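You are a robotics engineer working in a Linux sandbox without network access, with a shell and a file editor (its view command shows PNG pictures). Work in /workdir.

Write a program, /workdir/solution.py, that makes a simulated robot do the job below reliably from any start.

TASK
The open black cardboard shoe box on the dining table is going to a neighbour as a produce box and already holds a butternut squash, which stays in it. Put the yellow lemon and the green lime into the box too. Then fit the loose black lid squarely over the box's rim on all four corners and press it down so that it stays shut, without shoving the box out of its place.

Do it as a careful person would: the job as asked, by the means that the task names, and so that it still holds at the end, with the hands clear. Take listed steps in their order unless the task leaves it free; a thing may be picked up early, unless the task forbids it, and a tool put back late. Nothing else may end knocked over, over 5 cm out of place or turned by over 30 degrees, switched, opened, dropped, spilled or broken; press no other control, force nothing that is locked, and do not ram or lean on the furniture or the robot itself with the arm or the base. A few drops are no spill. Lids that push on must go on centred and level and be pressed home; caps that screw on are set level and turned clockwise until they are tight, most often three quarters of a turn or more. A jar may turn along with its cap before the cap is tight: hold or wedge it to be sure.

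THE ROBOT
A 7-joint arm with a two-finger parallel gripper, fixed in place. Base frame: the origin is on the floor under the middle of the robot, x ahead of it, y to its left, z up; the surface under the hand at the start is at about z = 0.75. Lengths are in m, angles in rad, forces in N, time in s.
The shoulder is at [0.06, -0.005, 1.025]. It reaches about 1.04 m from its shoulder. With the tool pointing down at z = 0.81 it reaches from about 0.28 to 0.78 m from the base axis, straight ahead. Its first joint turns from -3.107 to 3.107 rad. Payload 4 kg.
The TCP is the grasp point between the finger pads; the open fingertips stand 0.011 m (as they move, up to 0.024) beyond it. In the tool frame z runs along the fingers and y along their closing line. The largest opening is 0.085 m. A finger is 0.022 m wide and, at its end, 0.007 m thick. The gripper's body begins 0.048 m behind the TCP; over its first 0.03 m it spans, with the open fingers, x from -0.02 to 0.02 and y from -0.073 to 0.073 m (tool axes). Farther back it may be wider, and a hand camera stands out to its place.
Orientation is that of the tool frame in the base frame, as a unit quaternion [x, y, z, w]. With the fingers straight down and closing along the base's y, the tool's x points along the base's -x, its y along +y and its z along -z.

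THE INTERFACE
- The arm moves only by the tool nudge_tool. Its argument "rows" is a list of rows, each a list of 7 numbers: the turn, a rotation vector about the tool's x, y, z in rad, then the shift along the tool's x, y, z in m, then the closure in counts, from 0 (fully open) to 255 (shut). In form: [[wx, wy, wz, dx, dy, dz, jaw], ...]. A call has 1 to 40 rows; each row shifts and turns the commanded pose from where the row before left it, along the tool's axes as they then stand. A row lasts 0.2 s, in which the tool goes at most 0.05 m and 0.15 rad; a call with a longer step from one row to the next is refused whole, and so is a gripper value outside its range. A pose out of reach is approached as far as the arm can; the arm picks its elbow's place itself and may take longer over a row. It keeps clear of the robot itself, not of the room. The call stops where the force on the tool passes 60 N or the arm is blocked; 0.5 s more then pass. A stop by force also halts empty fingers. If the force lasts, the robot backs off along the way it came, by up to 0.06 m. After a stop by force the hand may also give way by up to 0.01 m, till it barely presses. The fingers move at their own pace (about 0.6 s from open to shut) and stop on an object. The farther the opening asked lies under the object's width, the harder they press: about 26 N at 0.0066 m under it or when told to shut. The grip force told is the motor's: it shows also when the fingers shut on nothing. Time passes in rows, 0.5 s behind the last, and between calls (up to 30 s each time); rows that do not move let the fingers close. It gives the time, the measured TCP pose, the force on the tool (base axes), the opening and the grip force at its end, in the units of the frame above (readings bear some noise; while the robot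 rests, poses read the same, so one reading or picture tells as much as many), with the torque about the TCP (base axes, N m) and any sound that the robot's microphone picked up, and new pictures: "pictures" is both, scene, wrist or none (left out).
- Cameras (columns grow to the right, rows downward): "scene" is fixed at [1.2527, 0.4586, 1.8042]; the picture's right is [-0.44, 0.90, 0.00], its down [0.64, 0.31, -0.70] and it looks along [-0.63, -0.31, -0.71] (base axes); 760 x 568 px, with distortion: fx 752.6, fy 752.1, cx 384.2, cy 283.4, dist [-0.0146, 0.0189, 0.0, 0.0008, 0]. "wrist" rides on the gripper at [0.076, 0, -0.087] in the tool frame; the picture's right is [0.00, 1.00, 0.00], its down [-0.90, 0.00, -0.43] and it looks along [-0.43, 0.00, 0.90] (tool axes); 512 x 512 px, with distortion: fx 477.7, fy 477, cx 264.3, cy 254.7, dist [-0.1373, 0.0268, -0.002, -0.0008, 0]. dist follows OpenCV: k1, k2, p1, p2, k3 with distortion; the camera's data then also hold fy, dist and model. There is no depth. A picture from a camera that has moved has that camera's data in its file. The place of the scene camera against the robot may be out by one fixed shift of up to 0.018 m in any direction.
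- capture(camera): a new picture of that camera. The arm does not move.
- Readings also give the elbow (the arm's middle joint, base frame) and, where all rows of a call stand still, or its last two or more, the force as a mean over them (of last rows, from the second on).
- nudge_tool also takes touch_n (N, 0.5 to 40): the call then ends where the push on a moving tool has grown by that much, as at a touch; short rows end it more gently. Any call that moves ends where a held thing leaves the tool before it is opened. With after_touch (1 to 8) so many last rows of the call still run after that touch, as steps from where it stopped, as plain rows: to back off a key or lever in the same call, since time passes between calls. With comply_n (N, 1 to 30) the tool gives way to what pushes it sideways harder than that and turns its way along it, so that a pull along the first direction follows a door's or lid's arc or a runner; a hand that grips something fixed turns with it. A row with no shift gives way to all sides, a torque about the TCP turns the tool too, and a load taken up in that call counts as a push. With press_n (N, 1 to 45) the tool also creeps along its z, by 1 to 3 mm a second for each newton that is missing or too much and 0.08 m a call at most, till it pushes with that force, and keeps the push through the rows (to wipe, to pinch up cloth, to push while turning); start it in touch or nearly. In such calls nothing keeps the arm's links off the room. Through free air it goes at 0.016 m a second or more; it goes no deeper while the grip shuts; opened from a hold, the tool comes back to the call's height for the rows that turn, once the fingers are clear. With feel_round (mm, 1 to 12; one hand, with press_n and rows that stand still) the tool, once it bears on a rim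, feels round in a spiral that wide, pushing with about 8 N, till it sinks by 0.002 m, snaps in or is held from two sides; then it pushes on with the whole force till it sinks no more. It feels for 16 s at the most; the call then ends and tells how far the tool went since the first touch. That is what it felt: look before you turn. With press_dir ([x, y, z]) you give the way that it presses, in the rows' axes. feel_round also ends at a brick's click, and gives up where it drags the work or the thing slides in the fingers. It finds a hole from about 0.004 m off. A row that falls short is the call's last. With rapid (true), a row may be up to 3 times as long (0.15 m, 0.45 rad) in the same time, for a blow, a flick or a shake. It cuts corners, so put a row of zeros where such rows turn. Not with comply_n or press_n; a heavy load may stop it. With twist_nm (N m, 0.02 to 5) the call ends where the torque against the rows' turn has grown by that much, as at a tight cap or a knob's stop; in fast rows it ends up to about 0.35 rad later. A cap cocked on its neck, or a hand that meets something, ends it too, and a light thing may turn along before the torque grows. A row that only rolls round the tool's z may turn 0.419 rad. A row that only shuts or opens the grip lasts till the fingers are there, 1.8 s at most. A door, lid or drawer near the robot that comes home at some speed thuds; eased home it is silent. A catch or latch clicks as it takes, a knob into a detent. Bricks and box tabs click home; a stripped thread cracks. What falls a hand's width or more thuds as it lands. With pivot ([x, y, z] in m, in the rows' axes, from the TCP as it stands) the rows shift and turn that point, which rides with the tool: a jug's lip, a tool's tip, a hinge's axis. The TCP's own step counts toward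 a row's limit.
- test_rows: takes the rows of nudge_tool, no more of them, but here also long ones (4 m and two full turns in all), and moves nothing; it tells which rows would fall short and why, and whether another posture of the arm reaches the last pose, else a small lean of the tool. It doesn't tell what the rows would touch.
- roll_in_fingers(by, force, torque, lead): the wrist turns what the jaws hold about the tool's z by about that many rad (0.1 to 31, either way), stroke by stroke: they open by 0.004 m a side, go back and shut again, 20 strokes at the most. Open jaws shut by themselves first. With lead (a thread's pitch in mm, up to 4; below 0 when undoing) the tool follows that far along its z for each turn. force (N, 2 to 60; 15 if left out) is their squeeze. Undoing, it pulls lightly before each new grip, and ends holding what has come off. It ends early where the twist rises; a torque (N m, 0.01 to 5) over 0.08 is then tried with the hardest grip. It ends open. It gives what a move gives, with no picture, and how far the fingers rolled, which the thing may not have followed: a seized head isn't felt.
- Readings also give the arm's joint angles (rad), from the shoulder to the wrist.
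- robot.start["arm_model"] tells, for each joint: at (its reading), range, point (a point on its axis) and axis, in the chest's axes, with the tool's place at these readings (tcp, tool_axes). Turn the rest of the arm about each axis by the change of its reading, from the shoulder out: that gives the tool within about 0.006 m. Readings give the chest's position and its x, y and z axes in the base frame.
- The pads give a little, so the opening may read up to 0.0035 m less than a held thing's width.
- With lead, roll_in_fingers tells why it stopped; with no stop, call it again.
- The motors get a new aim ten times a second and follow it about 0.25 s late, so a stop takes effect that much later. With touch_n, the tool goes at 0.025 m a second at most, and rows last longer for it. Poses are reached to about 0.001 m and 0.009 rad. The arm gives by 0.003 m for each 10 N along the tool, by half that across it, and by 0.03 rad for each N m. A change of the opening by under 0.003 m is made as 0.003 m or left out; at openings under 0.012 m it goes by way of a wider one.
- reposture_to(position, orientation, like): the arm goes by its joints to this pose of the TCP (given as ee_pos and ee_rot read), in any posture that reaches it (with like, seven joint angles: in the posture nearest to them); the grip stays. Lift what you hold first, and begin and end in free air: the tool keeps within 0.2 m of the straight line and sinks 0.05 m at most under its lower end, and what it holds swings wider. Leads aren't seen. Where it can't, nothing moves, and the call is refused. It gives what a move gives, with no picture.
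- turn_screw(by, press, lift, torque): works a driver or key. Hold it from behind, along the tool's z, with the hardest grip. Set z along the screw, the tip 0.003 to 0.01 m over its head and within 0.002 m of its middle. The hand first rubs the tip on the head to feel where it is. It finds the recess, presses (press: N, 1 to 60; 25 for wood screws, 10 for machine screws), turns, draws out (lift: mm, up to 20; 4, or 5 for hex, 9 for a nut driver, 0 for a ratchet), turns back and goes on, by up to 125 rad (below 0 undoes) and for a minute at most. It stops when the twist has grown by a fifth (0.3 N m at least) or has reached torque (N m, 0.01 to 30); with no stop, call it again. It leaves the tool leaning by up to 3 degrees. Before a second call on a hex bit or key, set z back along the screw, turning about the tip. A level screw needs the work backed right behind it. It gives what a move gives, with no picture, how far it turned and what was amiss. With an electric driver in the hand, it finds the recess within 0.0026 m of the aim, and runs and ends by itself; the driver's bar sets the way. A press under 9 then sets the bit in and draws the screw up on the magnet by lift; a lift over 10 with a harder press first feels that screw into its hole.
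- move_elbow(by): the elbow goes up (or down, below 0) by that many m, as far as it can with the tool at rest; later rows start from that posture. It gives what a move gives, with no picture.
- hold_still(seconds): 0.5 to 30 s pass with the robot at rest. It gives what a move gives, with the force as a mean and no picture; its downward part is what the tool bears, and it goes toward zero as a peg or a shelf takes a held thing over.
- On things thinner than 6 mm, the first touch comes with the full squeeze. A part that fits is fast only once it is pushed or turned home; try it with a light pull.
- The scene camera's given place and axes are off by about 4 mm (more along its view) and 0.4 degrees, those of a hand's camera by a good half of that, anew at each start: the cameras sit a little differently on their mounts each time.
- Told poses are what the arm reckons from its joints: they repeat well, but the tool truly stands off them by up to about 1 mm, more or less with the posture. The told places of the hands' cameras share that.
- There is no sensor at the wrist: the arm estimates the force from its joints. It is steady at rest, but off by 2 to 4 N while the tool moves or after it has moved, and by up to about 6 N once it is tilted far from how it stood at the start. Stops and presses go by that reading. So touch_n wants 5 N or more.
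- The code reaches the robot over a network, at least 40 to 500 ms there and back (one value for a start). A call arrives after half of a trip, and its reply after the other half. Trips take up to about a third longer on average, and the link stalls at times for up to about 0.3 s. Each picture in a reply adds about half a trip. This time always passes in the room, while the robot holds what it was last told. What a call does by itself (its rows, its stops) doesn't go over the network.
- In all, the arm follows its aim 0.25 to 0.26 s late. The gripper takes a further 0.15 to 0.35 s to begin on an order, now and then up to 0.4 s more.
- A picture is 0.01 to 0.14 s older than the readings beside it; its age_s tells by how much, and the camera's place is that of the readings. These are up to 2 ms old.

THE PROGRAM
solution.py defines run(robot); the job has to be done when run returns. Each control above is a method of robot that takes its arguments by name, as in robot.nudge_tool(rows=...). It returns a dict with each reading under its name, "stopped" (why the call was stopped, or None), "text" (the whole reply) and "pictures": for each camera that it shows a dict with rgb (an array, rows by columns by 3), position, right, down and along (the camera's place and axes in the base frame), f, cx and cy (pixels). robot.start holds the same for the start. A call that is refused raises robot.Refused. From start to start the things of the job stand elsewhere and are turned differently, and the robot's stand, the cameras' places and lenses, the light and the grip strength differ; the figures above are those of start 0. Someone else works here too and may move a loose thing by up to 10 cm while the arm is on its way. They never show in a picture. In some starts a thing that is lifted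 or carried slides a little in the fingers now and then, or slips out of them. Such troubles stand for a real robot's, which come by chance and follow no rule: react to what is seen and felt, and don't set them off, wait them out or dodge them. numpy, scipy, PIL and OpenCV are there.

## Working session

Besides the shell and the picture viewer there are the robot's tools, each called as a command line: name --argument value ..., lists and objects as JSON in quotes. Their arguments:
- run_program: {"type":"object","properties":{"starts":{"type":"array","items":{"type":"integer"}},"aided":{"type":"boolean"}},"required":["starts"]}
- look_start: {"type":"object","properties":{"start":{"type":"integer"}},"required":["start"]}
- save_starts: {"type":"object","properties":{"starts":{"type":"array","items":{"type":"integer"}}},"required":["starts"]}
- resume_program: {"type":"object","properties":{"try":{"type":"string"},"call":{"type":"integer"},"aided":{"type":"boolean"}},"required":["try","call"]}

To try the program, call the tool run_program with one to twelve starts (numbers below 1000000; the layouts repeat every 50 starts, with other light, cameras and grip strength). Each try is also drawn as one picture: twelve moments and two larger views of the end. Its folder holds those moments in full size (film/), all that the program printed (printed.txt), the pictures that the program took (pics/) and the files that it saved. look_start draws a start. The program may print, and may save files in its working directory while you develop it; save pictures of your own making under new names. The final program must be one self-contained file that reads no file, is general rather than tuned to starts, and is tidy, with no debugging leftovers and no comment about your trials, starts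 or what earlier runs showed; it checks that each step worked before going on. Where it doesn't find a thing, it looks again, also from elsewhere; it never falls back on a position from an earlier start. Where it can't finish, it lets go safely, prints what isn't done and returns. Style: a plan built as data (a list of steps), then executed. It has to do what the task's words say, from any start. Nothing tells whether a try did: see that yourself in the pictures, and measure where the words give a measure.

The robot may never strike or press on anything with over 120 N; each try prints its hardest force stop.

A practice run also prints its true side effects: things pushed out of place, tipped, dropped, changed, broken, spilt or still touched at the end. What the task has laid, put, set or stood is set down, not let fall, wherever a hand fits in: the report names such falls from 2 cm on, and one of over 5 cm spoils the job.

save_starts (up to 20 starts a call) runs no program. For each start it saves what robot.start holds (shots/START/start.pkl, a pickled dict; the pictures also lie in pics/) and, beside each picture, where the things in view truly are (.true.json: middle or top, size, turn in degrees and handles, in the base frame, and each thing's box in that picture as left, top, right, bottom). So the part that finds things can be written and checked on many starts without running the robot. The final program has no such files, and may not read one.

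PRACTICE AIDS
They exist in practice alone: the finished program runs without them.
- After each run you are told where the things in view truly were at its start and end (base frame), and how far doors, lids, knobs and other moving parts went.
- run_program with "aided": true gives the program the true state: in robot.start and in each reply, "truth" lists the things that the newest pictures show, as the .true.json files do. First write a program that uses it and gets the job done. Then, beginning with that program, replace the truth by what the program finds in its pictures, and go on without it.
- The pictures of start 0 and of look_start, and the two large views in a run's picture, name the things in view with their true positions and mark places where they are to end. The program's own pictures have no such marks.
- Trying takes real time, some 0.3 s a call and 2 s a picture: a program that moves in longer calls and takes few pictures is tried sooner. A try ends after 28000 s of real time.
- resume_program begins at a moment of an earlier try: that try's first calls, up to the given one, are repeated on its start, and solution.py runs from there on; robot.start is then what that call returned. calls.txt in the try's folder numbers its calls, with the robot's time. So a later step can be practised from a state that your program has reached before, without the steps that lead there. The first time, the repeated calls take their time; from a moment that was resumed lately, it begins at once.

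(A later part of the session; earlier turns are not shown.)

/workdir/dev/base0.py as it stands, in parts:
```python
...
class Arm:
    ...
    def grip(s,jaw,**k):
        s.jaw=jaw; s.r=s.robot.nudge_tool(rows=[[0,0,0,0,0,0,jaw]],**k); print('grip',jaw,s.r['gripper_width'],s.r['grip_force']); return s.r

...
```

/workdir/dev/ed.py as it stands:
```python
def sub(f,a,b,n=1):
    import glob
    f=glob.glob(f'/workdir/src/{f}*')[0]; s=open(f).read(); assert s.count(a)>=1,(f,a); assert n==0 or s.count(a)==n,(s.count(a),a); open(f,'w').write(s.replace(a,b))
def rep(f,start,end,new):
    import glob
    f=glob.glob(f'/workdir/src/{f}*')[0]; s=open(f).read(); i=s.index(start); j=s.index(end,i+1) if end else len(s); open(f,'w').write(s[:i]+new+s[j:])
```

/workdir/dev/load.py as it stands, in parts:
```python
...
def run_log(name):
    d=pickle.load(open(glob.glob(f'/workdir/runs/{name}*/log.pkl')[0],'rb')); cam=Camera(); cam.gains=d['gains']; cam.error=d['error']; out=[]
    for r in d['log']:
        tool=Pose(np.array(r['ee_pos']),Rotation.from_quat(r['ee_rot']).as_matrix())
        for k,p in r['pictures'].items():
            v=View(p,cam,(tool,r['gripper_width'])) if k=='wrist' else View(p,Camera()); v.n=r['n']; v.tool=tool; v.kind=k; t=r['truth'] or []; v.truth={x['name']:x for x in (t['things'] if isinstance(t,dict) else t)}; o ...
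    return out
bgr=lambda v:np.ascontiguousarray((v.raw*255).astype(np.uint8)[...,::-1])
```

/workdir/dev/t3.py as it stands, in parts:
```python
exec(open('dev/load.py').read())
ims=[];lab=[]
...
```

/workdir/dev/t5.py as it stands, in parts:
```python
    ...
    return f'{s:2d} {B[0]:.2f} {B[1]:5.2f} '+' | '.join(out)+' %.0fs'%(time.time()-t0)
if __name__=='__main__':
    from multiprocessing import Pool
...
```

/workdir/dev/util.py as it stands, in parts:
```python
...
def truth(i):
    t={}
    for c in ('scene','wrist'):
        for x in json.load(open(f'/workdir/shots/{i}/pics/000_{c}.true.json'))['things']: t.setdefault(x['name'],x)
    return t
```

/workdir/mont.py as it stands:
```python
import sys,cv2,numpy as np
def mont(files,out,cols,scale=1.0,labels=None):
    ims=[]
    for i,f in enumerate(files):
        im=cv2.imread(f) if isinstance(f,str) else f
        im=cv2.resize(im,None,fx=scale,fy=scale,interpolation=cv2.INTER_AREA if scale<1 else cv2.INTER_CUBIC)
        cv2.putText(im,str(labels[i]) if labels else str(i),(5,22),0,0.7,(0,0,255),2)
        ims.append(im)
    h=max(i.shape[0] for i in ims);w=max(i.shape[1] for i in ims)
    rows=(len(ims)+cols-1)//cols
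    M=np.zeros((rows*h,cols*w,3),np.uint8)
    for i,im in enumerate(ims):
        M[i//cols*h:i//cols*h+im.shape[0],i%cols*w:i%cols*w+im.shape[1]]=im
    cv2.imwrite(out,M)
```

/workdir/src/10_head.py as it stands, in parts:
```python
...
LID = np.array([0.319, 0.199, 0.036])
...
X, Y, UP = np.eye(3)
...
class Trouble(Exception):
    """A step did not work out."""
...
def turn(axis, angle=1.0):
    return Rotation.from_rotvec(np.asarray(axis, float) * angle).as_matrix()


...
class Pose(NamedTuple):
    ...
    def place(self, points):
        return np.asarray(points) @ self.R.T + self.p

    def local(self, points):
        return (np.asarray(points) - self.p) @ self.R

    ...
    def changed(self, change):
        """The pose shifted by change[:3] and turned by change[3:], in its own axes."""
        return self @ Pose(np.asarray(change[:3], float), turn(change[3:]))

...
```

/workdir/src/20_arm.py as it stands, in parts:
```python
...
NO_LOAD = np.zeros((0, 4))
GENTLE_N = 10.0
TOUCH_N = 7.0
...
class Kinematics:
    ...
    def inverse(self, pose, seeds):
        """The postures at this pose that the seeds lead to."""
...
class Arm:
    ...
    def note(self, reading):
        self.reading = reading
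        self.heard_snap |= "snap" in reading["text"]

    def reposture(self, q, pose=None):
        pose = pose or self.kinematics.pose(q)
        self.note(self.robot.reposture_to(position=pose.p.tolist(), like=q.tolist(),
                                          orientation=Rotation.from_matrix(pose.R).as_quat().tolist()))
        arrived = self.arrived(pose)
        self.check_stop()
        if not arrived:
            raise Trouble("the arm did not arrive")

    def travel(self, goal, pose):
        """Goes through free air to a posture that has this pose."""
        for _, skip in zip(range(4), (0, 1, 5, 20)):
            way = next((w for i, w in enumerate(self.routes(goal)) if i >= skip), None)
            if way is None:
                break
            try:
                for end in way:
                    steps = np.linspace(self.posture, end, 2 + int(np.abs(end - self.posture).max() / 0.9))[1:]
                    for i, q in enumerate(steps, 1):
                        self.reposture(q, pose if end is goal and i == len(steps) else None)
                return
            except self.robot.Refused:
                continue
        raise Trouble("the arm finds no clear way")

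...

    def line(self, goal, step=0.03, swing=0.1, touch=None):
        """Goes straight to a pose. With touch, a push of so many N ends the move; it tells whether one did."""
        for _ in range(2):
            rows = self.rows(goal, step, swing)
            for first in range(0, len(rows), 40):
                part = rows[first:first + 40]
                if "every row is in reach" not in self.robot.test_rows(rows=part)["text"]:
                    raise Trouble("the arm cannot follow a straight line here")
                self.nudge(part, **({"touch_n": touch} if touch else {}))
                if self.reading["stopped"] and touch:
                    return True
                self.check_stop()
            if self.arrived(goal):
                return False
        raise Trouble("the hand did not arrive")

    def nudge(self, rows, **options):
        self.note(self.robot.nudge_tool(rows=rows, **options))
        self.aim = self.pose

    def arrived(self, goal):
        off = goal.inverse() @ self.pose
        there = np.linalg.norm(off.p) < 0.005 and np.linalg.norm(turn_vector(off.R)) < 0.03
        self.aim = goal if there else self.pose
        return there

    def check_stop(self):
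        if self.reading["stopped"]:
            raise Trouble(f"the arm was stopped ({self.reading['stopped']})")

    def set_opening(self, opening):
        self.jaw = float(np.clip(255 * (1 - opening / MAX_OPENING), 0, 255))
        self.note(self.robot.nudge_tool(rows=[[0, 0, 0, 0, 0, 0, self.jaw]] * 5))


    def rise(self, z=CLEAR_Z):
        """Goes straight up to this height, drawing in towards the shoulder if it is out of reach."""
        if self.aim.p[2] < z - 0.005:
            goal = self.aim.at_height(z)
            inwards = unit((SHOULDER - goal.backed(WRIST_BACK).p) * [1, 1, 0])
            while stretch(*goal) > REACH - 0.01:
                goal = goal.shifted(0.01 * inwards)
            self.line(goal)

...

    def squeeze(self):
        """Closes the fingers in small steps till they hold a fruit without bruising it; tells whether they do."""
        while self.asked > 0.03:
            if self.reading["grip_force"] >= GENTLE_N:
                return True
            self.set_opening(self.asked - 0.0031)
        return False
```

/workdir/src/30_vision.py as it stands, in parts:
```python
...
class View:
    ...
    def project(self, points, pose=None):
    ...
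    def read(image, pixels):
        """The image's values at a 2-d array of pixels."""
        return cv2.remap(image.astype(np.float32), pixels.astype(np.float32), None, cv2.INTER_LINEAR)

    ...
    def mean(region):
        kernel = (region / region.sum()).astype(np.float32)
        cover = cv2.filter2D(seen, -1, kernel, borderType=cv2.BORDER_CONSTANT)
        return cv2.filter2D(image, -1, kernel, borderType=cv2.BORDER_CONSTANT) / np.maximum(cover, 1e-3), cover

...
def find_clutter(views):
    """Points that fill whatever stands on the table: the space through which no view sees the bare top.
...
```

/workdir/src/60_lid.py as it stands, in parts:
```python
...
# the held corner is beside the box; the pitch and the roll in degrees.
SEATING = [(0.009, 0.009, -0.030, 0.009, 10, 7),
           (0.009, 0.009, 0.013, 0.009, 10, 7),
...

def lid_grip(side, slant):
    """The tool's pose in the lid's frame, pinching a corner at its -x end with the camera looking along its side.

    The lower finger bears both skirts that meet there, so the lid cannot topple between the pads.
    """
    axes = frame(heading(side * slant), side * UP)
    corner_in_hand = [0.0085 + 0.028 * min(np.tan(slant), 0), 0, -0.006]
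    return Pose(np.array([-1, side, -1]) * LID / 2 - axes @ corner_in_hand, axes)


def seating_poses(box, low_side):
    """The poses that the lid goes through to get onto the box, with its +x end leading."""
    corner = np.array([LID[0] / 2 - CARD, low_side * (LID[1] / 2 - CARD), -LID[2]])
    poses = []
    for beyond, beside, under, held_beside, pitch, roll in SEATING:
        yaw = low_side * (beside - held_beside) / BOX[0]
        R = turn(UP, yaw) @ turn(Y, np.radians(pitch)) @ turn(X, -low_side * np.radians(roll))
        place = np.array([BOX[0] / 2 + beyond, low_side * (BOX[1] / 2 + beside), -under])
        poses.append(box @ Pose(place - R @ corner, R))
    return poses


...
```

View /workdir/v/a.png

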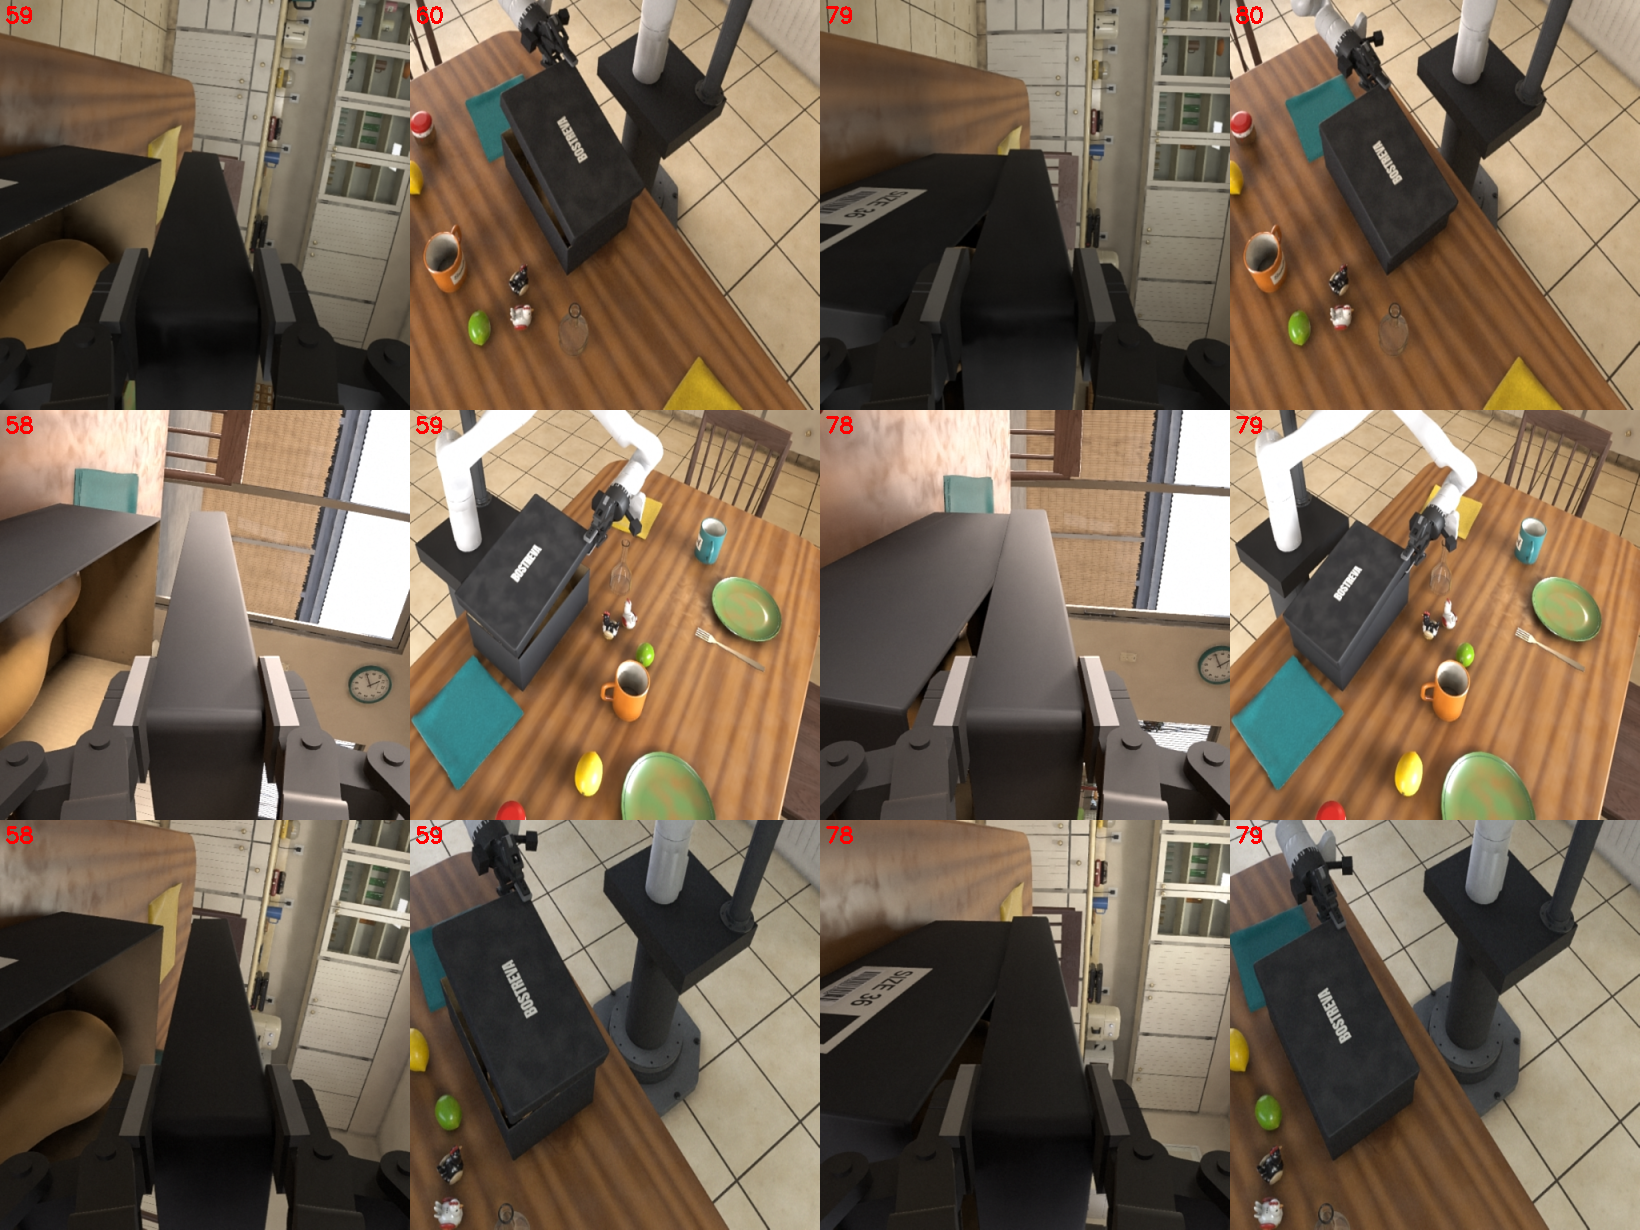

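```bash
cd /workdir; cat > /tmp/ih.py <<'E'
exec(open('dev/load.py').read())
def held_outline(side):
    """Points on the edges of the held lid's side and near end, their directions and the ways inwards."""
    far=np.geomspace(0.125,0.39,40)-0.085
    L,W,H=LID
    E=[]
    for z,inn in ((0,-UP),(-H,UP)):
        E+=[([x-L/2,side*W/2,z],X,inn) for x in far]
        E+=[([-L/2,side*(W/2-y),z],Y,inn) for y in np.linspace(0.02,0.05,8)]
    E+=[([L/2,side*(W/2-0.0005),z],UP,-side*Y) for z in np.linspace(-0.006,0.006-H,14)]
    return np.array(E).transpose(1,0,2)
def fit_held(view,nominal,side,random):
    pts,along,inn=held_outline(side)
    pivot=Pose(np.array([-1,side,-1])*LID/2+[0.014,-side*0.009,0],turn(UP,-side*0.98))
    P=nominal@pivot; loc=pivot.local(pts); loc2=pivot.local(pts+0.002*along)
    img=np.sqrt(view.raw+0.01)
    def grads(s):
        b=cv2.GaussianBlur(img,(0,0),s); return [cv2.Sobel(b,cv2.CV_32F,*d,ksize=1)/2*s for d in ((1,0),(0,1))]
    spread=np.array([0.005,0.005,0.0008,0.015,0.12,0.06])
    def costs(x,G):
        R=turn(x[:,3:]).transpose(0,2,1)
        a,b=(view.project(P.place(l@R+x[:,None,:3])) for l in (loc,loc2))
        t=b-a; t/=np.linalg.norm(t,axis=-1,keepdims=True)
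        gx,gy=(view.read(g,a) for g in G)
        across=np.linalg.norm(gx*t[...,1:]-gy*t[...,:1],axis=-1); al=np.linalg.norm(gx*t[...,:1]+gy*t[...,1:],axis=-1)
        seen=view.read(view.clear,a)
        s=np.maximum(across-al,0); s=np.sqrt(s/(s+0.1))
        return -(s*seen+0.3*(1-seen)).sum(1)+0.5*((x/spread)**2).sum(1),s,seen,a
    x=random.normal(size=(4000,6))*spread*[.5,.5,.5,.5,.7,.6]+[0,0,0,0,0.04,0]
    for blur,scale in ((4,.3),(3,.2),(2,.15),(2,.1),(1.5,.08),(1,.05),(1,.03),(1,.02),(1,.01)):
        G=grads(blur); c=costs(x,G)[0]; el=x[np.argsort(c)[:40]]
        x=np.vstack([el,el[random.integers(40,size=900)]+random.normal(size=(900,6))*scale*np.minimum(spread,[1,1,1,1,.08,.03])*random.uniform(0,2,(900,1))])
    c,s,seen,a=costs(x,G); i=c.argmin()
    return P.changed(x[i])@pivot.inverse(),x[i],(s[i]*seen[i]).sum()/seen[i].sum(),a[i][seen[i]>.5]
if __name__=='__main__':
  ims=[]
  for s in map(int,sys.argv[1:]):
    V=run_log(f'022_start{s}'); W=[v for v in V if v.kind=='wrist' and abs(v.told.R[2,2])<0.4]; S=[v for v in V if v.kind=='scene']
    slant=np.arctan2(W[1].tool.R[1,2],W[1].tool.R[0,2]); slant=np.radians(round(np.degrees(slant)/10)*10); grip=lid_grip(1,slant)
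    print(s)
    for k,(v,sv) in enumerate(zip(W,S)):
        if k<2: continue
        t0=time.time(); nom=v.tool@grip.inverse(); lid,x,q,px=fit_held(v,nom,1,np.random.default_rng(k))
        T=sv.truth.get('box lid'); c=lid.place(-LID[2]/2*UP); far=np.array([.5,.5,-1])*LID
        print(' ',v.n,np.round(x[:3]*1000,1),np.round(np.degrees(x[3:]),1),'q %.2f'%q,'far',np.round(1000*(nom.local(lid.place(far))-far),1),'centre err',np.round(1000*(c-T['centre'])),'nom err',np.round(1000*(nom.place(-LID[2]/2*UP)-T['centre'])),'tilt %.1f'%np.degrees(np.arccos(lid.R[2,2])),T['tilt'],'%.1fs'%(time.time()-t0))
        if k in (3,4,5,9):
            im=cv2.resize(bgr(v),None,fx=2,fy=2)
            for p in px: cv2.circle(im,tuple(np.round((p+.25)*2).astype(int)),1,(0,0,255),-1)
            ims.append(im[200:1024,270:770])
  mont(ims,'v/a.png',8,0.45,list(range(len(ims))))
E
python /tmp/ih.py 7 34 15 23
```

```text
7
  40 [ 2.6  1.4 -0.2] [-0.  -0.2 -0.2] q 0.72 far [ 2.7 -2.4  0.3] centre err [ 1. -1.  1.] nom err [-1.  1.  0.] tilt 0.2 0 0.4s
  46 [ 2.4 -1.  -0.6] [ 0.1  2.7 -0.3] q 0.66 far [-0.  -3.3 -7.9] centre err [-1. -2.  2.] nom err [-1.  2. 10.] tilt 2.9 4 0.4s
  59 [ 4.1  0.9 -0.1] [0.2 3.1 0.1] q 0.71 far [ 2.4 -1.4 -8.1] centre err [0. 2. 0.] nom err [-3.  1.  9.] tilt 12.5 12 0.4s
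  63 [4.  0.  0.2] [-0.1  1.8 -0.2] q 0.65 far [ 1.9 -3.7 -5.5] centre err [0. 1. 3.] nom err [-4.  0.  8.] tilt 12.2 12 0.4s
  67 [ 3.   0.2 -0.3] [-0.1  2.1  0.1] q 0.63 far [ 1.4 -1.  -6.7] centre err [-0.  1.  2.] nom err [-3. -0.  8.] tilt 12.4 12 0.4s
  71 [ 2.7 -1.3 -0.3] [0.4 2.2 0.7] q 0.63 far [-0.   1.5 -4.9] centre err [ 1. -1.  1.] nom err [-0. -1.  7.] tilt 11.7 12 0.4s
  75 [ 5.1 -1.4 -0.2] [0.2 1.1 1.1] q 0.61 far [ 1.3  1.  -2.6] centre err [ 0. -6.  0.] nom err [-2. -9.  4.] tilt 10.9 11 0.4s
  79 [ 4.9 -2.1 -0.3] [0.3 1.3 1. ] q 0.60 far [ 0.6  0.8 -2.6] centre err [ 0. -6. -0.] nom err [-2. -8.  4.] tilt 9.3 9 0.4s
34
  39 [3.5 2.3 0.5] [-0.2 -0.  -0. ] q 0.75 far [ 3.8 -1.8 -0.2] centre err [3. 0. 1.] nom err [-1.  2.  0.] tilt 0.0 0 0.3s
  45 [ 2.9 -0.3  0.1] [-0.   0.   0.2] q 0.67 far [ 1.3 -1.4 -0.1] centre err [ 1.  0. -0.] nom err [-1.  2. -0.] tilt 0.2 0 0.3s
  58 [3.4 0.  0. ] [ 0.2  1.  -0.1] q 0.58 far [ 1.8 -3.  -2. ] centre err [-0. -1. -2.] nom err [3. 0. 0.] tilt 12.0 12 0.4s
  62 [ 5.8  2.6 -0.4] [ 0.2  0.3 -0.3] q 0.60 far [ 5.5 -5.  -0.5] centre err [-2. -4. -1.] nom err [2. 1. 0.] tilt 12.0 12 0.3s
  66 [ 4.6  1.2 -0.2] [-0.  -0.1 -0.2] q 0.62 far [ 3.6 -4.  -0. ] centre err [-1. -2.  0.] nom err [3. 1. 0.] tilt 12.2 12 0.3s
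  70 [ 4.9  1.1 -0.8] [ 0.1 -0.   0.1] q 0.62 far [ 3.7 -2.8 -0.1] centre err [-1. -2. -1.] nom err [2. 2. 0.] tilt 10.1 10 0.4s
  74 [ 5.8  3.2 -0. ] [0.5 0.9 0.1] q 0.62 far [ 5.8 -2.1 -0.1] centre err [-1. -4. -3.] nom err [2. 1. 0.] tilt 10.1 10 0.3s
  78 [5.7 1.4 0.2] [0.  0.1 0.3] q 0.56 far [ 4.2 -2.4  0.1] centre err [-1. -3. -1.] nom err [2. 2. 0.] tilt 9.1 9 0.3s
15
  39 [4.9 3.6 0.4] [-0.1  0.3 -0.2] q 0.59 far [ 5.7 -3.2 -0.6] centre err [ 7. -3.  0.] nom err [ 1. -0.  1.] tilt 0.1 0 0.3s
  45 [ 2.3 -1.   0.6] [-0.1 -0.2  0. ] q 0.52 far [ 0.5 -2.4  0.6] centre err [ 2. -2.  1.] nom err [1. 0. 0.] tilt 0.4 0 0.3s
  58 [6.6 3.6 0.3] [ 0.4  1.  -0.3] q 0.72 far [ 6.6 -5.  -0.8] centre err [ 4.  5. -2.] nom err [-1. -1.  1.] tilt 12.2 12 0.3s
  62 [ 4.8 -0.4  0.3] [ 0.5  1.1 -0. ] q 0.60 far [ 2.3 -4.1 -0.5] centre err [ 3.  1. -2.] nom err [-1. -1. -0.] tilt 11.8 12 0.3s
  66 [6.3 3.9 0.1] [-0.2  0.1 -0.1] q 0.56 far [ 6.7 -3.5 -1.1] centre err [ 3.  5. -1.] nom err [-1. -1.  1.] tilt 12.5 12 0.3s
  70 [ 6.6  2.8 -0.2] [0.2 0.4 0.4] q 0.56 far [ 5.9 -1.7 -0.7] centre err [ 3.  4. -2.] nom err [ 0. -2.  1.] tilt 10.1 10 0.3s
  74 [ 6.  -0.2  0.1] [-0.1  0.1  0.7] q 0.57 far [ 2.9 -1.1 -0.7] centre err [ 5.  3. -0.] nom err [ 2. -1.  1.] tilt 10.0 10 0.3s
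  78 [ 7.4  3.9 -0.1] [0.3 0.5 0.4] q 0.59 far [ 7.3 -1.7 -0.2] centre err [ 4.  6. -2.] nom err [ 1. -2.  1.] tilt 9.1 9 0.3s
23
  41 [ 4.2  2.7 -0.3] [-0.3 -0.5  0.5] q 0.66 far [ 4.5  0.3 -0.5] centre err [ 6. -2.  2.] nom err [ 1. -1.  1.] tilt 0.7 0 0.3s
  47 [ 3.8  0.7 -0.3] [0.1 0.3 0.5] q 0.57 far [ 2.6  0.2 -0.6] centre err [ 4. -2. -0.] nom err [ 0. -1.  0.] tilt 0.2 0 0.3s
  60 [-0.2 -0.6  0.5] [-0.1  0.1  0.4] q 0.55 far [-0.7  1.7 -0.1] centre err [0. 0. 1.] nom err [-1.  0.  1.] tilt 12.1 12 0.3s
  64 [1.9 3.4 0.4] [ 0.  -0.   0.3] q 0.52 far [3.8 2.  0.5] centre err [ 0. -5.  1.] nom err [-1. -0.  1.] tilt 12.1 12 0.3s
  68 [0.8 1.2 0.4] [0.3 0.5 0.5] q 0.54 far [1.4 2.6 0.3] centre err [-0. -3. -0.] nom err [-1. -1.  1.] tilt 11.9 12 0.3s
  72 [ 1.9  3.5 -0.2] [ 0.1 -0.1  0.2] q 0.55 far [4.  1.2 0.6] centre err [ 0. -5.  0.] nom err [-1. -0.  1.] tilt 9.8 10 0.3s
  76 [ 1.7  2.2 -0.1] [0.4 0.2 0.4] q 0.51 far [2.8 1.8 1.1] centre err [-1. -4. -0.] nom err [-1. -0.  0.] tilt 9.8 10 0.3s
  80 [ 2.6  3.5 -0.1] [-0.1 -0.5  0.3] q 0.47 far [4.3 1.4 1.1] centre err [ 0. -5.  1.] nom err [-0. -0.  1.] tilt 8.7 9 0.3s
```

View /workdir/v/a.png

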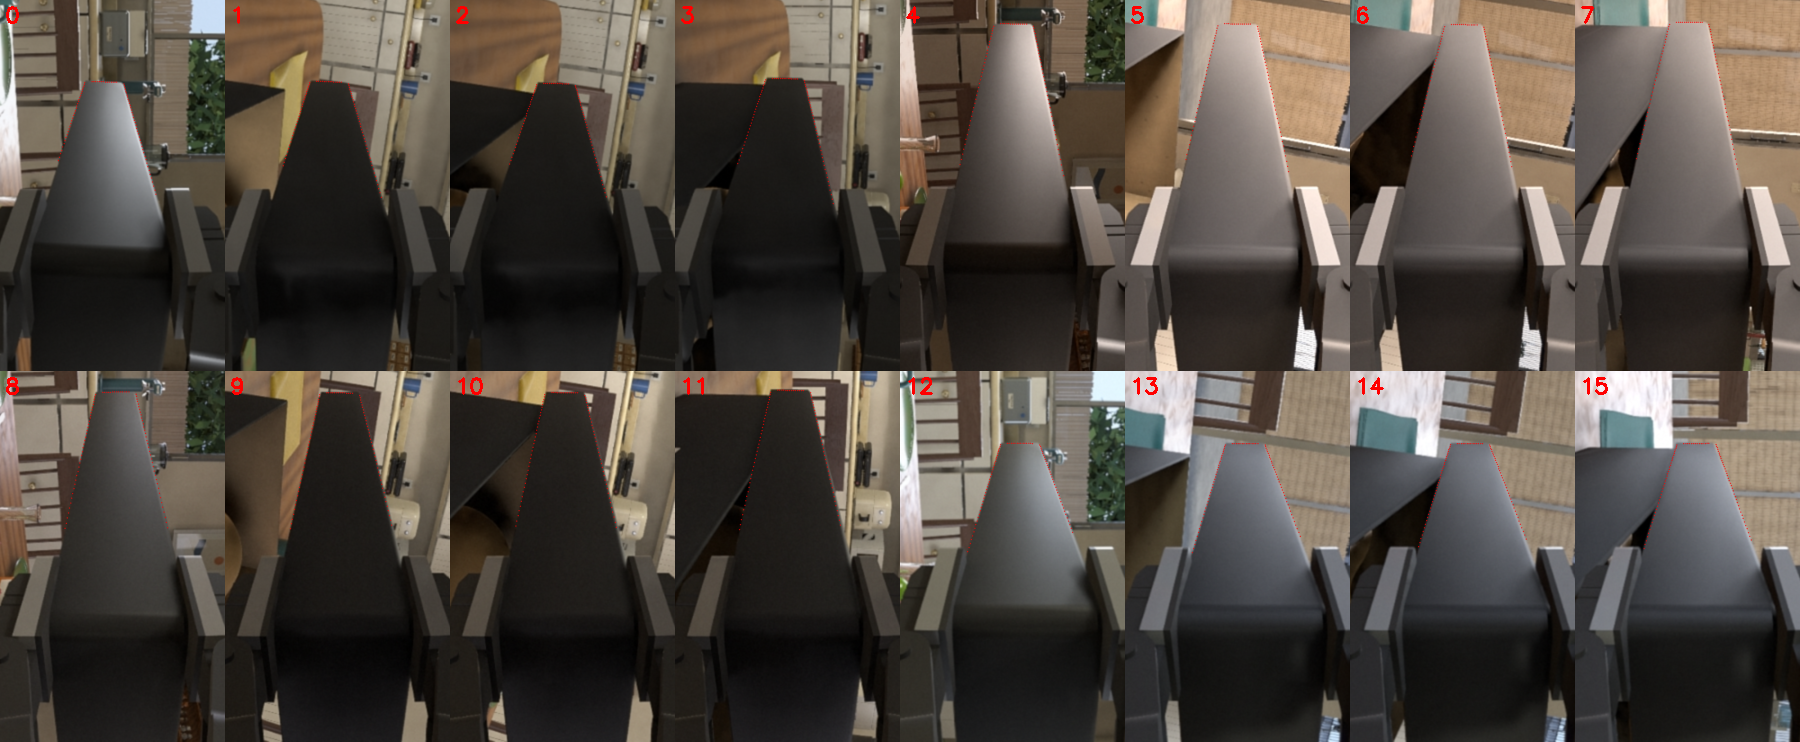

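```bash
cd /workdir; cat > /tmp/ih.py <<'E'
exec(open('dev/load.py').read())
def fit_held(view,nominal,side,random):
    L,W,H=LID-[0,0.001,0.001]
    lengthways=np.geomspace(0.16,0.39,35)-0.085-L/2
    E=[([x,side*W/2,z],X) for x in lengthways for z in (-0.001,-H)]+[([L/2,side*W/2,z],UP) for z in np.linspace(-0.006,0.006-H,20)]
    pts,along=np.array(E).transpose(1,0,2)
    pivot=Pose(np.array([-1,side,-1])*LID/2+[0.014,-side*0.009,0],turn(UP,-side*0.98))
    P=nominal@pivot; loc=pivot.local(pts); loc2=pivot.local(pts+0.002*along)
    img=np.sqrt(view.raw+0.01)
    def grads(s):
        b=cv2.GaussianBlur(img,(0,0),s); return [cv2.Sobel(b,cv2.CV_32F,*d,ksize=1)/2*s for d in ((1,0),(0,1))]
    spread=np.array([0.0002,0.0002,0.0008,0.01,0.12,0.06])
    def costs(x,G):
        R=turn(x[:,3:]).transpose(0,2,1)
        a,b=(view.project(P.place(l@R+x[:,None,:3])) for l in (loc,loc2))
        t=b-a; t/=np.linalg.norm(t,axis=-1,keepdims=True)
        gx,gy=(view.read(g,a) for g in G)
        across=np.linalg.norm(gx*t[...,1:]-gy*t[...,:1],axis=-1); al=np.linalg.norm(gx*t[...,:1]+gy*t[...,1:],axis=-1)
        seen=view.read(view.clear,a)
        s=np.maximum(across-al,0); s=np.sqrt(s/(s+0.1))
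        return -(s*seen+0.3*(1-seen)).sum(1)+0.5*((x/spread)**2).sum(1),s,seen,a
    x=random.normal(size=(4000,6))*spread*[.5,.5,.5,.5,.7,.6]+[0,0,0,0,0.04,0]
    for blur,scale in ((4,.3),(3,.2),(2,.15),(2,.1),(1.5,.08),(1.5,.05),(1.5,.03),(1.5,.02),(1.5,.01)):
        G=grads(blur); c=costs(x,G)[0]; el=x[np.argsort(c)[:40]]
        x=np.vstack([el,el[random.integers(40,size=900)]+random.normal(size=(900,6))*scale*np.minimum(spread,[1,1,1,1,.08,.03])*random.uniform(0,2,(900,1))])
    c,s,seen,a=costs(x,G); i=c.argmin()
    return P.changed(x[i])@pivot.inverse(),x[i],(s[i]*seen[i]).sum()/seen[i].sum(),a[i][seen[i]>.5]
if __name__=='__main__':
  ims=[]
  for s in map(int,sys.argv[1:]):
    V=run_log(f'022_start{s}'); W=[v for v in V if v.kind=='wrist' and abs(v.told.R[2,2])<0.4]; S=[v for v in V if v.kind=='scene']
    slant=np.arctan2(W[1].tool.R[1,2],W[1].tool.R[0,2]); slant=np.radians(round(np.degrees(slant)/10)*10); grip=lid_grip(1,slant)
    print(s)
    for k,(v,sv) in enumerate(zip(W,S)):
        if k<1 or k in (6,7,8): continue
        t0=time.time(); nom=v.tool@grip.inverse(); lid,x,q,px=fit_held(v,nom,1,np.random.default_rng(k))
        T=sv.truth.get('box lid'); c=lid.place(-LID[2]/2*UP); far=np.array([.5,.5,-1])*LID
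        print(' ',v.n,np.round(x[2]*1000,1),np.round(np.degrees(x[3:]),1),'q %.2f'%q,'far',np.round(1000*(nom.local(lid.place(far))-far),1)[1:],'err',np.round(1000*(c-T['centre'])),'nom',np.round(1000*(nom.place(-LID[2]/2*UP)-T['centre'])),'%.1f'%np.degrees(np.arccos(lid.R[2,2])),T['tilt'])
E
python /tmp/ih.py 7 34 15 23 10 19 37 20
```

```text
7
  37 -0.4 [-0.1 -0.1  0.1] q 0.66 far [ 0.7 -0.7] err [-0.  1.  0.] nom [-1.  0.  1.] 0.1 0
  40 0.0 [-0.  -0.3 -0.1] q 0.66 far [-0.8  0.7] err [-2.  1.  1.] nom [-1.  1.  0.] 0.3 0
  46 -0.1 [-0.   2.8 -0.6] q 0.64 far [-2.4 -8.2] err [-2.  0.  2.] nom [-1.  2. 10.] 3.0 4
  59 0.0 [ 0.1  2.9 -0.3] q 0.74 far [-0.5 -8. ] err [-2. -1.  1.] nom [-3.  1.  9.] 12.6 12
  63 0.1 [ 0.1  1.9 -0.6] q 0.66 far [-2.6 -4.9] err [-2. -2.  3.] nom [-4.  0.  8.] 12.0 12
  79 -0.0 [0.  0.8 0.1] q 0.62 far [ 0.8 -2.3] err [-2. -8.  1.] nom [-2. -8.  4.] 9.2 9
34
  36 0.4 [-0.   0.2 -0.2] q 0.73 far [-0.8 -0.3] err [-1.  1.  0.] nom [-1.  2.  0.] 0.2 0
  39 0.5 [ 0.1  0.3 -0.1] q 0.71 far [-0.5 -0.2] err [-1.  2. -0.] nom [-1.  2.  0.] 0.4 0
  45 0.3 [-0.1  0.1 -0.1] q 0.68 far [-0.3 -0.2] err [-1.  2.  0.] nom [-1.  2. -0.] 0.2 0
  58 0.2 [-0.   0.8 -0.4] q 0.50 far [-2. -2.] err [ 2.  1. -1.] nom [3. 0. 0.] 12.2 12
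  62 -0.3 [-0.1 -0.2 -0.7] q 0.58 far [-3.6 -0.1] err [1. 2. 1.] nom [2. 1. 0.] 12.2 12
  78 0.3 [ 0.1  0.1 -0.3] q 0.55 far [-1.6  0.3] err [1. 2. 0.] nom [2. 2. 0.] 9.1 9
15
  36 -0.3 [-0.1  0.4 -0.4] q 0.62 far [-2.2 -2.2] err [ 1. -1. -1.] nom [ 2. -0.  1.] 0.2 0
  39 -0.0 [-0.2  0.5 -0.5] q 0.61 far [-2.4 -2.1] err [ 1. -1. -1.] nom [ 1. -0.  1.] 0.3 0
  45 -0.2 [ 0.2 -0.7  1.9] q 0.53 far [9.9 2.6] err [4. 5. 2.] nom [1. 0. 0.] 0.6 0
  58 0.2 [ 0.1  0.4 -0.8] q 0.73 far [-4.  -0.7] err [ 1. -3.  0.] nom [-1. -1.  1.] 12.4 12
  62 0.1 [-0.   0.1 -0.6] q 0.62 far [-3.5 -0.4] err [ 0. -2.  0.] nom [-1. -1. -0.] 12.3 12
  78 0.1 [-0.1 -0.  -0.1] q 0.62 far [-0.4 -0.3] err [ 1. -2.  1.] nom [ 1. -2.  1.] 9.1 9
23
  38 -0.7 [-0.1  0.   0.2] q 0.63 far [ 1.  -1.1] err [ 1. -0.  0.] nom [ 1. -1.  1.] 0.2 0
  41 -0.2 [-0.3 -0.2  0.2] q 0.62 far [ 1.1 -0.9] err [ 1. -0.  1.] nom [ 1. -1.  1.] 0.5 0
  47 -0.2 [-0.2 -0.2  0.2] q 0.57 far [ 1.1 -0.5] err [ 0. -0.  1.] nom [ 0. -1.  0.] 0.4 0
  60 -0.3 [-0.   0.3  0.3] q 0.50 far [ 1.6 -1.1] err [ 0. -0.  0.] nom [-1.  0.  1.] 12.1 12
  64 -0.3 [-0.1 -0.   0.5] q 0.48 far [ 2.5 -0.5] err [ 0. -1.  0.] nom [-1. -0.  1.] 12.1 12
  80 0.2 [-0.  -0.3  1.2] q 0.45 far [6.3 0.9] err [ 3. -2.  2.] nom [-0. -0.  1.] 8.8 9
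10
  35 -0.5 [-0.1  0.2 -0.3] q 0.63 far [-1.2 -1.6] err [ 1. -1. -1.] nom [ 2. -1.  0.] 0.4 0
  38 -0.0 [-0.   0.3 -0.3] q 0.61 far [-1.4 -0.9] err [ 1. -1. -1.] nom [ 1. -1.  0.] 0.4 0
  44 0.4 [ 0.2 -0.4 -0.1] q 0.59 far [-0.6  2.2] err [ 1. -1.  1.] nom [ 1. -0. -0.] 0.2 0
  57 -0.5 [-0.1  0.3 -0.3] q 0.67 far [-1.3 -1.7] err [ 1.  0. -1.] nom [0. 1. 1.] 12.2 12
  61 -0.1 [-0.   0.  -0.3] q 0.64 far [-1.5 -0.2] err [ 0.  0. -0.] nom [-0.  1. -0.] 12.1 12
  77 -0.4 [ 0.1 -0.   0.1] q 0.62 far [ 0.7 -0.1] err [1. 1. 0.] nom [2. 1. 0.] 8.9 9
19
  36 0.1 [-0.2 -0.1 -0.5] q 0.67 far [-2.7 -0.6] err [1. 1. 0.] nom [2. 2. 0.] 0.3 0
  39 -0.0 [ 0.1  0.2 -0.5] q 0.66 far [-2.9 -0.2] err [ 1.  1. -0.] nom [2. 2. 0.] 0.2 0
  45 1.1 [ 0.1 -0.4 -0.2] q 0.61 far [-1.2  2.6] err [2. 2. 2.] nom [ 2.  2. -0.] 0.4 0
  58 0.2 [ 0.1 -0.  -0.8] q 0.75 far [-4.   0.8] err [-1.  1.  1.] nom [-3.  2.  1.] 12.0 12
  62 0.2 [ 0.1  0.1 -0.7] q 0.69 far [-3.5  0.3] err [-1.  1.  1.] nom [-2.  2.  1.] 12.0 12
  78 0.0 [-0.1 -0.4  0.1] q 0.62 far [0.3 0.8] err [-1.  1.  2.] nom [-1.  0.  1.] 8.0 8
37
  37 0.4 [-0.1 -0.9 -0.2] q 0.69 far [-1.1  2.4] err [ 3. -0.  3.] nom [3. 0. 0.] 1.0 0
  40 0.1 [-0.  -0.2 -0.4] q 0.66 far [-2.1  0.6] err [ 2. -1.  1.] nom [3. 0. 0.] 0.3 0
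  46 1.0 [ 0.  -0.3 -0.1] q 0.61 far [-0.4  2. ] err [ 2. -0.  3.] nom [ 2. -0.  1.] 0.2 0
  59 -0.1 [ 0.   0.1 -0.4] q 0.76 far [-2.3 -0.1] err [ 1.  0. -0.] nom [-0.  1. -0.] 11.9 12
  63 0.2 [ 0.  -0.  -0.5] q 0.71 far [-2.6  0.5] err [1. 1. 1.] nom [-0.  1.  0.] 11.9 12
  79 -0.1 [ 0.  -0.1 -0.1] q 0.65 far [-0.6  0.3] err [0. 1. 1.] nom [0. 1. 0.] 8.7 9
20
  37 0.1 [0.  0.4 0.4] q 0.64 far [ 2.2 -0.8] err [ 3. -0. -1.] nom [ 2. -1.  0.] 0.3 0
  40 0.3 [-0.2  0.2  0.2] q 0.64 far [ 1.1 -0.9] err [ 2. -0.  0.] nom [ 2. -1.  0.] 0.1 0
  46 0.9 [-0.1 -0.2  0.5] q 0.60 far [2.5 0.8] err [3. 0. 2.] nom [ 2. -1.  1.] 0.2 0
  59 0.0 [0.4 1.2 1.2] q 0.75 far [ 6.7 -1.3] err [-2.  3. -3.] nom [1. 1. 0.] 12.0 12
  63 0.1 [0.  0.4 0.1] q 0.67 far [ 0.9 -0.8] err [ 1.  2. -1.] nom [1. 2. 0.] 12.3 12
  79 0.1 [-0.1  0.1  0.4] q 0.61 far [ 2.3 -0.5] err [ 0.  2. -0.] nom [2. 1. 0.] 8.7 9
```

```bash
cd /workdir; python - <<'E'
exec(open('dev/ed.py').read())
# ---- arm
rep('20','    def reposture(self, q, pose=None):','    def travel','''    def reposture(self, q, pose=None, halvings=2):
        """Goes to a posture by the joints, in shorter stages if the whole way is refused."""
        pose = pose or self.kinematics.pose(q)
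        for _ in range(3):
            try:
                self.note(self.robot.reposture_to(position=pose.p.tolist(), like=q.tolist(),
                                                  orientation=Rotation.from_matrix(pose.R).as_quat().tolist()))
            except self.robot.Refused:
                if not halvings:
                    raise
                self.reposture((self.posture + q) / 2, halvings=halvings - 1)
                return self.reposture(q, pose, halvings - 1)
            self.aim = self.pose
            self.check_stop()
            if self.arrived(pose):
                return None
        raise Trouble("the arm did not arrive")

''')
rep('20','    def line(self','    def nudge','''    def line(self, goal, step=0.03, swing=0.1, touch=None):
        """Goes straight to a pose. With touch, a push of so many N ends the move; it tells whether one did."""
        for _ in range(5):
            rows = self.rows(goal, step, swing)[:40]
            if "every row is in reach" not in self.robot.test_rows(rows=rows)["text"]:
                raise Trouble("the arm cannot follow a straight line here")
            self.nudge(rows, **({"touch_n": touch} if touch else {}))
            if touch and "force" in (self.reading["stopped"] or ""):
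                return True
            self.check_stop()
            if self.arrived(goal):
                return False
        raise Trouble("the hand did not arrive")

''')
rep('20','    def check_stop','    def set_opening','''    def check_stop(self):
        """Raises if the last move was stopped, unless a held thing only shifted and is gripped again."""
        why = self.reading["stopped"]
        if why and not ("left the tool" in why and self.regrip()):
            raise Trouble(f"the arm was stopped ({why})")

''')
sub('20','''* 5))


    def rise''','''* 5))

    def rise''')
rep('20','    def squeeze',None,'''    def squeeze(self):
        """Closes the fingers in small steps till they hold a fruit without bruising it; tells whether they do."""
        while self.asked > 0.03:
            if self.reading["grip_force"] >= GENTLE_N:
                return True
            self.set_opening(self.asked - 0.0031)
        return False

    def regrip(self):
        """Lets the fingers settle and take up any slack; tells whether they still hold something."""
        self.set_opening(self.asked)
        return self.squeeze() or self.holding
''')
sub('20','GENTLE_N = 10.0','GENTLE_N = 12.0')
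# ---- lid
rep('60','SEATING = [','def lid_grip','''SEATING = [(0.010, 0.013, -0.030, 0.012, 10, 7),
           (0.010, 0.013, 0.013, 0.012, 10, 7),
           (0.008, -0.004, 0.013, 0.005, 10, 7),
           (0.008, -0.004, 0.013, 0.005, 10, -1),
           (0.000, 0.001, 0.030, 0.001, 9.5, 0)]


''')
sub('60','def seating_poses','''def fit_held_lid(view, lid, side, random):
    """The pose of the lid in the fingers, from the outline of its side, and how well that shows.

    A lid that slides droops and swivels about the pinched corner. Its side may shine at this low angle, so edges
    count whichever way they step; edges within the side count against it.
    """
    length, y, height = LID[0] / 2, side * (LID[1] / 2 - 0.0005), LID[2] - 0.001
    lines = [(length - x, y, z, 1, X) for x in 0.39 - np.geomspace(0.16, 0.39, 35) for z in (-0.001, -height)]
    lines += [(length - x, y, z, -0.4 if x else 1, UP)
              for x in (0, *np.arange(0.02, 0.1, 0.01)) for z in np.linspace(-0.006, 0.006 - height, 16)]
    points, weights, along = (np.array([line[part] for line in lines]) for part in (slice(3), 3, 4))
    pivot = Pose(np.array([-1, side, -1]) * LID / 2 + [0.014, -side * 0.009, 0], turn(UP, -side * 0.98))
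    spread = np.array([0.0002, 0.0002, 0.0008, 0.01, 0.08, 0.04])

    def contrasts(changes, blur):
        moved = [pivot.local(p) @ turn(-changes[:, 3:]) + changes[:, None, :3] for p in (points, points + along / 500)]
        pixels, ahead = (view.project((lid @ pivot).place(p)) for p in moved)
        tangent = (ahead - pixels) / np.linalg.norm(ahead - pixels, axis=-1, keepdims=True)
        image = cv2.GaussianBlur(np.sqrt(view.raw + 0.01), (0, 0), blur) * blur
        dy, dx = (view.read(slope, pixels) for slope in np.gradient(image, axis=(0, 1)))
        tx, ty = tangent[..., :1], tangent[..., 1:]
        step = np.maximum(np.linalg.norm(dx * ty - dy * tx, axis=-1) - np.linalg.norm(dx * tx + dy * ty, axis=-1), 0)
        return np.sqrt(step / (step + 0.1)) * view.read(view.clear, pixels)

    changes = random.normal(size=(3000, 6)) * spread + [0, 0, 0, 0, 0.04, 0]
    for blur, scale in ((3, 0.3), (3, 0.2), (2, 0.15), (2, 0.1), (1.5, 0.06), (1.5, 0.04), (1.5, 0.02), (1.5, 0.01)):
        scores = contrasts(changes, blur) @ weights - 0.5 * ((changes / spread) ** 2).sum(1)
        best = changes[np.argsort(-scores)[:40]]
        changes = np.vstack([best, np.resize(best, (800, 6)) + scale * spread * random.normal(size=(800, 6))])
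    return (lid @ pivot).changed(best[0]) @ pivot.inverse(), contrasts(best[:1], blur)[0, weights > 0].mean()


def seating_poses''')
E
cat > /tmp/ih.py <<'E'
exec(open('dev/load.py').read())
for s in map(int,sys.argv[1:]):
    V=run_log(f'022_start{s}'); W=[v for v in V if v.kind=='wrist' and abs(v.told.R[2,2])<0.4]
    slant=np.arctan2(W[1].tool.R[1,2],W[1].tool.R[0,2]); slant=np.radians(round(np.degrees(slant)/10)*10); grip=lid_grip(1,slant)
    o=[]
    for k,v in enumerate(W):
        t0=time.time(); nom=(v.tool if k else W[1].tool)@grip.inverse(); lid,q=fit_held_lid(v,nom,1,np.random.default_rng(k)); far=np.array([.5,.5,-1])*LID
        o.append('%4.1f %4.1f q%2d'%(*(1000*(nom.local(lid.place(far))-far))[1:],q*100))
    print(s,' | '.join(o),'%.1f'%(time.time()-t0))
E
python /tmp/ih.py 7 34 15 23 10 19 37 20
```

```text
7 -1.2 -0.9 q66 | -2.2 -3.8 q63 | -1.6  1.0 q64 | -3.0 -8.0 q64 | -1.5 -8.1 q71 | -3.7 -5.2 q63 | -1.1 -6.5 q62 |  1.0 -4.7 q63 |  0.9 -2.5 q62 | -0.1 -2.3 q60 0.4
34 -1.5 -0.3 q74 | -1.3 -0.1 q71 | -1.1 -0.3 q70 | -1.2  0.5 q66 | -3.3 -4.1 q47 | -4.1 -0.2 q56 | -3.4  0.4 q57 | -1.7 -0.2 q59 | -1.4  0.2 q58 | -1.6  0.2 q52 0.4
15 -3.0 -3.0 q63 | -2.2 -2.0 q61 | -2.6 -1.8 q60 | -2.3 -1.0 q51 | -4.2 -0.5 q71 | -4.3 -0.3 q61 | -2.7 -0.8 q58 | -1.0 -0.9 q56 | -1.6 -0.5 q56 | -0.5 -0.6 q59 0.4
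23  0.3 -1.5 q64 |  0.8 -1.4 q61 |  0.4 -0.7 q61 |  0.9 -0.3 q57 |  0.8 -1.2 q48 |  2.2 -0.5 q46 |  2.4 -0.4 q47 |  1.6 -0.7 q46 |  2.0 -0.1 q44 |  2.3  0.5 q43 0.4
10 -1.9 -2.5 q59 | -1.7 -1.3 q62 | -1.8 -0.8 q60 | -1.4  2.2 q56 | -1.2 -1.8 q65 | -1.8 -0.1 q62 | -1.6 -0.5 q61 | -0.2  0.2 q59 |  1.3  0.1 q58 |  0.1  0.2 q59 0.4
19 -3.1 -0.3 q62 | -2.6 -0.2 q65 | -2.8 -0.2 q64 | -1.2  2.7 q60 | -4.8  0.6 q72 | -4.4  0.2 q67 |  0.5 -0.5 q66 |  3.8  0.7 q64 |  2.7  1.0 q63 | -0.4  0.6 q59 0.4
37 -2.2  2.2 q65 | -1.6  2.6 q66 | -2.0  0.6 q64 | -0.6  2.2 q60 | -3.1 -0.2 q74 | -3.7  0.3 q67 | -0.6  0.3 q68 |  2.8 -0.3 q68 |  2.3 -0.3 q65 | -1.5  0.1 q62 0.4
20  1.5 -1.4 q61 |  1.8 -0.8 q62 |  1.3 -0.7 q63 |  2.3  1.1 q59 |  1.0 -1.3 q73 |  0.2 -1.0 q65 |  0.3 -0.9 q66 |  0.1 -0.8 q63 |  0.5 -0.1 q62 |  1.7 -0.5 q59 0.4
```

```bash
cd /workdir; cat > /tmp/v1.py <<'E'
exec(open('dev/load.py').read())
for s in (34,23,7,15):
    V=run_log(f'022_start{s}'); W=[v for v in V if v.kind=='wrist']; B=np.array(truth(s)['shoe box']['centre'])
    D=[v for v in W if v.told.R[2,2]<-0.5 and v.n<30]
    C=find_clutter(D); rel=C-[B[0],B[1],.75]
    m=(np.hypot(rel[:,0]-.17,rel[:,1]-.25)<.06)
    print(s,len(D),[(h,m2.sum(),np.round(rel[m2].mean(0)[:2],3)) for h in (.04,.08,.112,.128,.144,.16) for m2 in [m&(abs(rel[:,2]-h)<.001)] if m2.any()])
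    if s==34:
        H=[v for v in W if abs(v.told.R[2,2])<0.4]
        ims=[]
        for v in (H[0],H[2],H[3]):
            im=bgr(v)
            for h in np.arange(0,.18,.02):
                p=v.project(np.array([B[0]+.17,B[1]+.25,.75+h])); cv2.circle(im,tuple(p.astype(int)),2,(0,0,255),-1)
            ims.append(im)
        S=[v for v in V if v.kind=='scene']; ims.append(cv2.resize(bgr(S[5])[150:350,350:550],(512,512)))
        mont(ims,'v/a.png',4,0.9,[0,1,2,3])
E
python /tmp/v1.py; python -c "
import json;print(json.load(open('/workdir/shots/34/pics/000_scene.true.json')))" | cut -c1-1500
```

```text
34 10 [(0.04, np.int64(118), array([0.163, 0.269])), (0.08, np.int64(138), array([0.163, 0.274])), (0.112, np.int64(142), array([0.161, 0.275])), (0.128, np.int64(152), array([0.166, 0.276])), (0.144, np.int64(165), array([0.166, 0.276])), (0.16, np.int64(159), array([0.167, 0.279]))]
23 10 [(0.04, np.int64(116), array([0.156, 0.263])), (0.08, np.int64(169), array([0.16 , 0.253])), (0.112, np.int64(296), array([0.157, 0.249])), (0.128, np.int64(354), array([0.157, 0.248])), (0.144, np.int64(392), array([0.157, 0.249])), (0.16, np.int64(429), array([0.157, 0.251]))]
7 10 [(0.04, np.int64(270), array([0.172, 0.267])), (0.08, np.int64(280), array([0.177, 0.263])), (0.112, np.int64(330), array([0.18, 0.26])), (0.128, np.int64(363), array([0.181, 0.261])), (0.144, np.int64(402), array([0.182, 0.261])), (0.16, np.int64(460), array([0.179, 0.26 ]))]
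15 10 [(0.04, np.int64(211), array([0.16 , 0.271])), (0.08, np.int64(260), array([0.171, 0.267])), (0.112, np.int64(330), array([0.173, 0.264])), (0.128, np.int64(373), array([0.173, 0.262])), (0.144, np.int64(413), array([0.173, 0.262])), (0.16, np.int64(458), array([0.172, 0.26 ]))]
{'time_s': 0.0, 'things': [{'name': 'lemon', 'centre': [0.781, -0.281, 0.778], 'size': [0.084, 0.058, 0.057], 'yaw': -75.0, 'tilt': 0, 'foot_top_z': [0.75, 0.807], 'box': [401, 490, 442, 541]}, {'name': 'shoe box', 'centre': [0.45, -0.09, 0.808], 'size': [0.311, 0.191, 0.116], 'yaw': -90.0, 'tilt': 0, 'foot_top_z': [0.75, 0.866], 'box': [242, 245, 423, 422]}, {'name': 'lime', 'centre': [0.766, 0.018, 0.773], 'size': [0.059, 0.048, 0.046], 'yaw': -83.0, 'tilt': 0, 'foot_top_z': [0.75, 0.796], 'box': [491, 366, 518, 394]}, {'name': 'box lid', 'centre': [0.35, 0.24, 0.768], 'size': [0.319, 0.199, 0.036], 'yaw': 180.0, 'tilt': 0, 'foot_top_z': [0.75, 0.786], 'box': [322, 192, 471, 292]}]}
```

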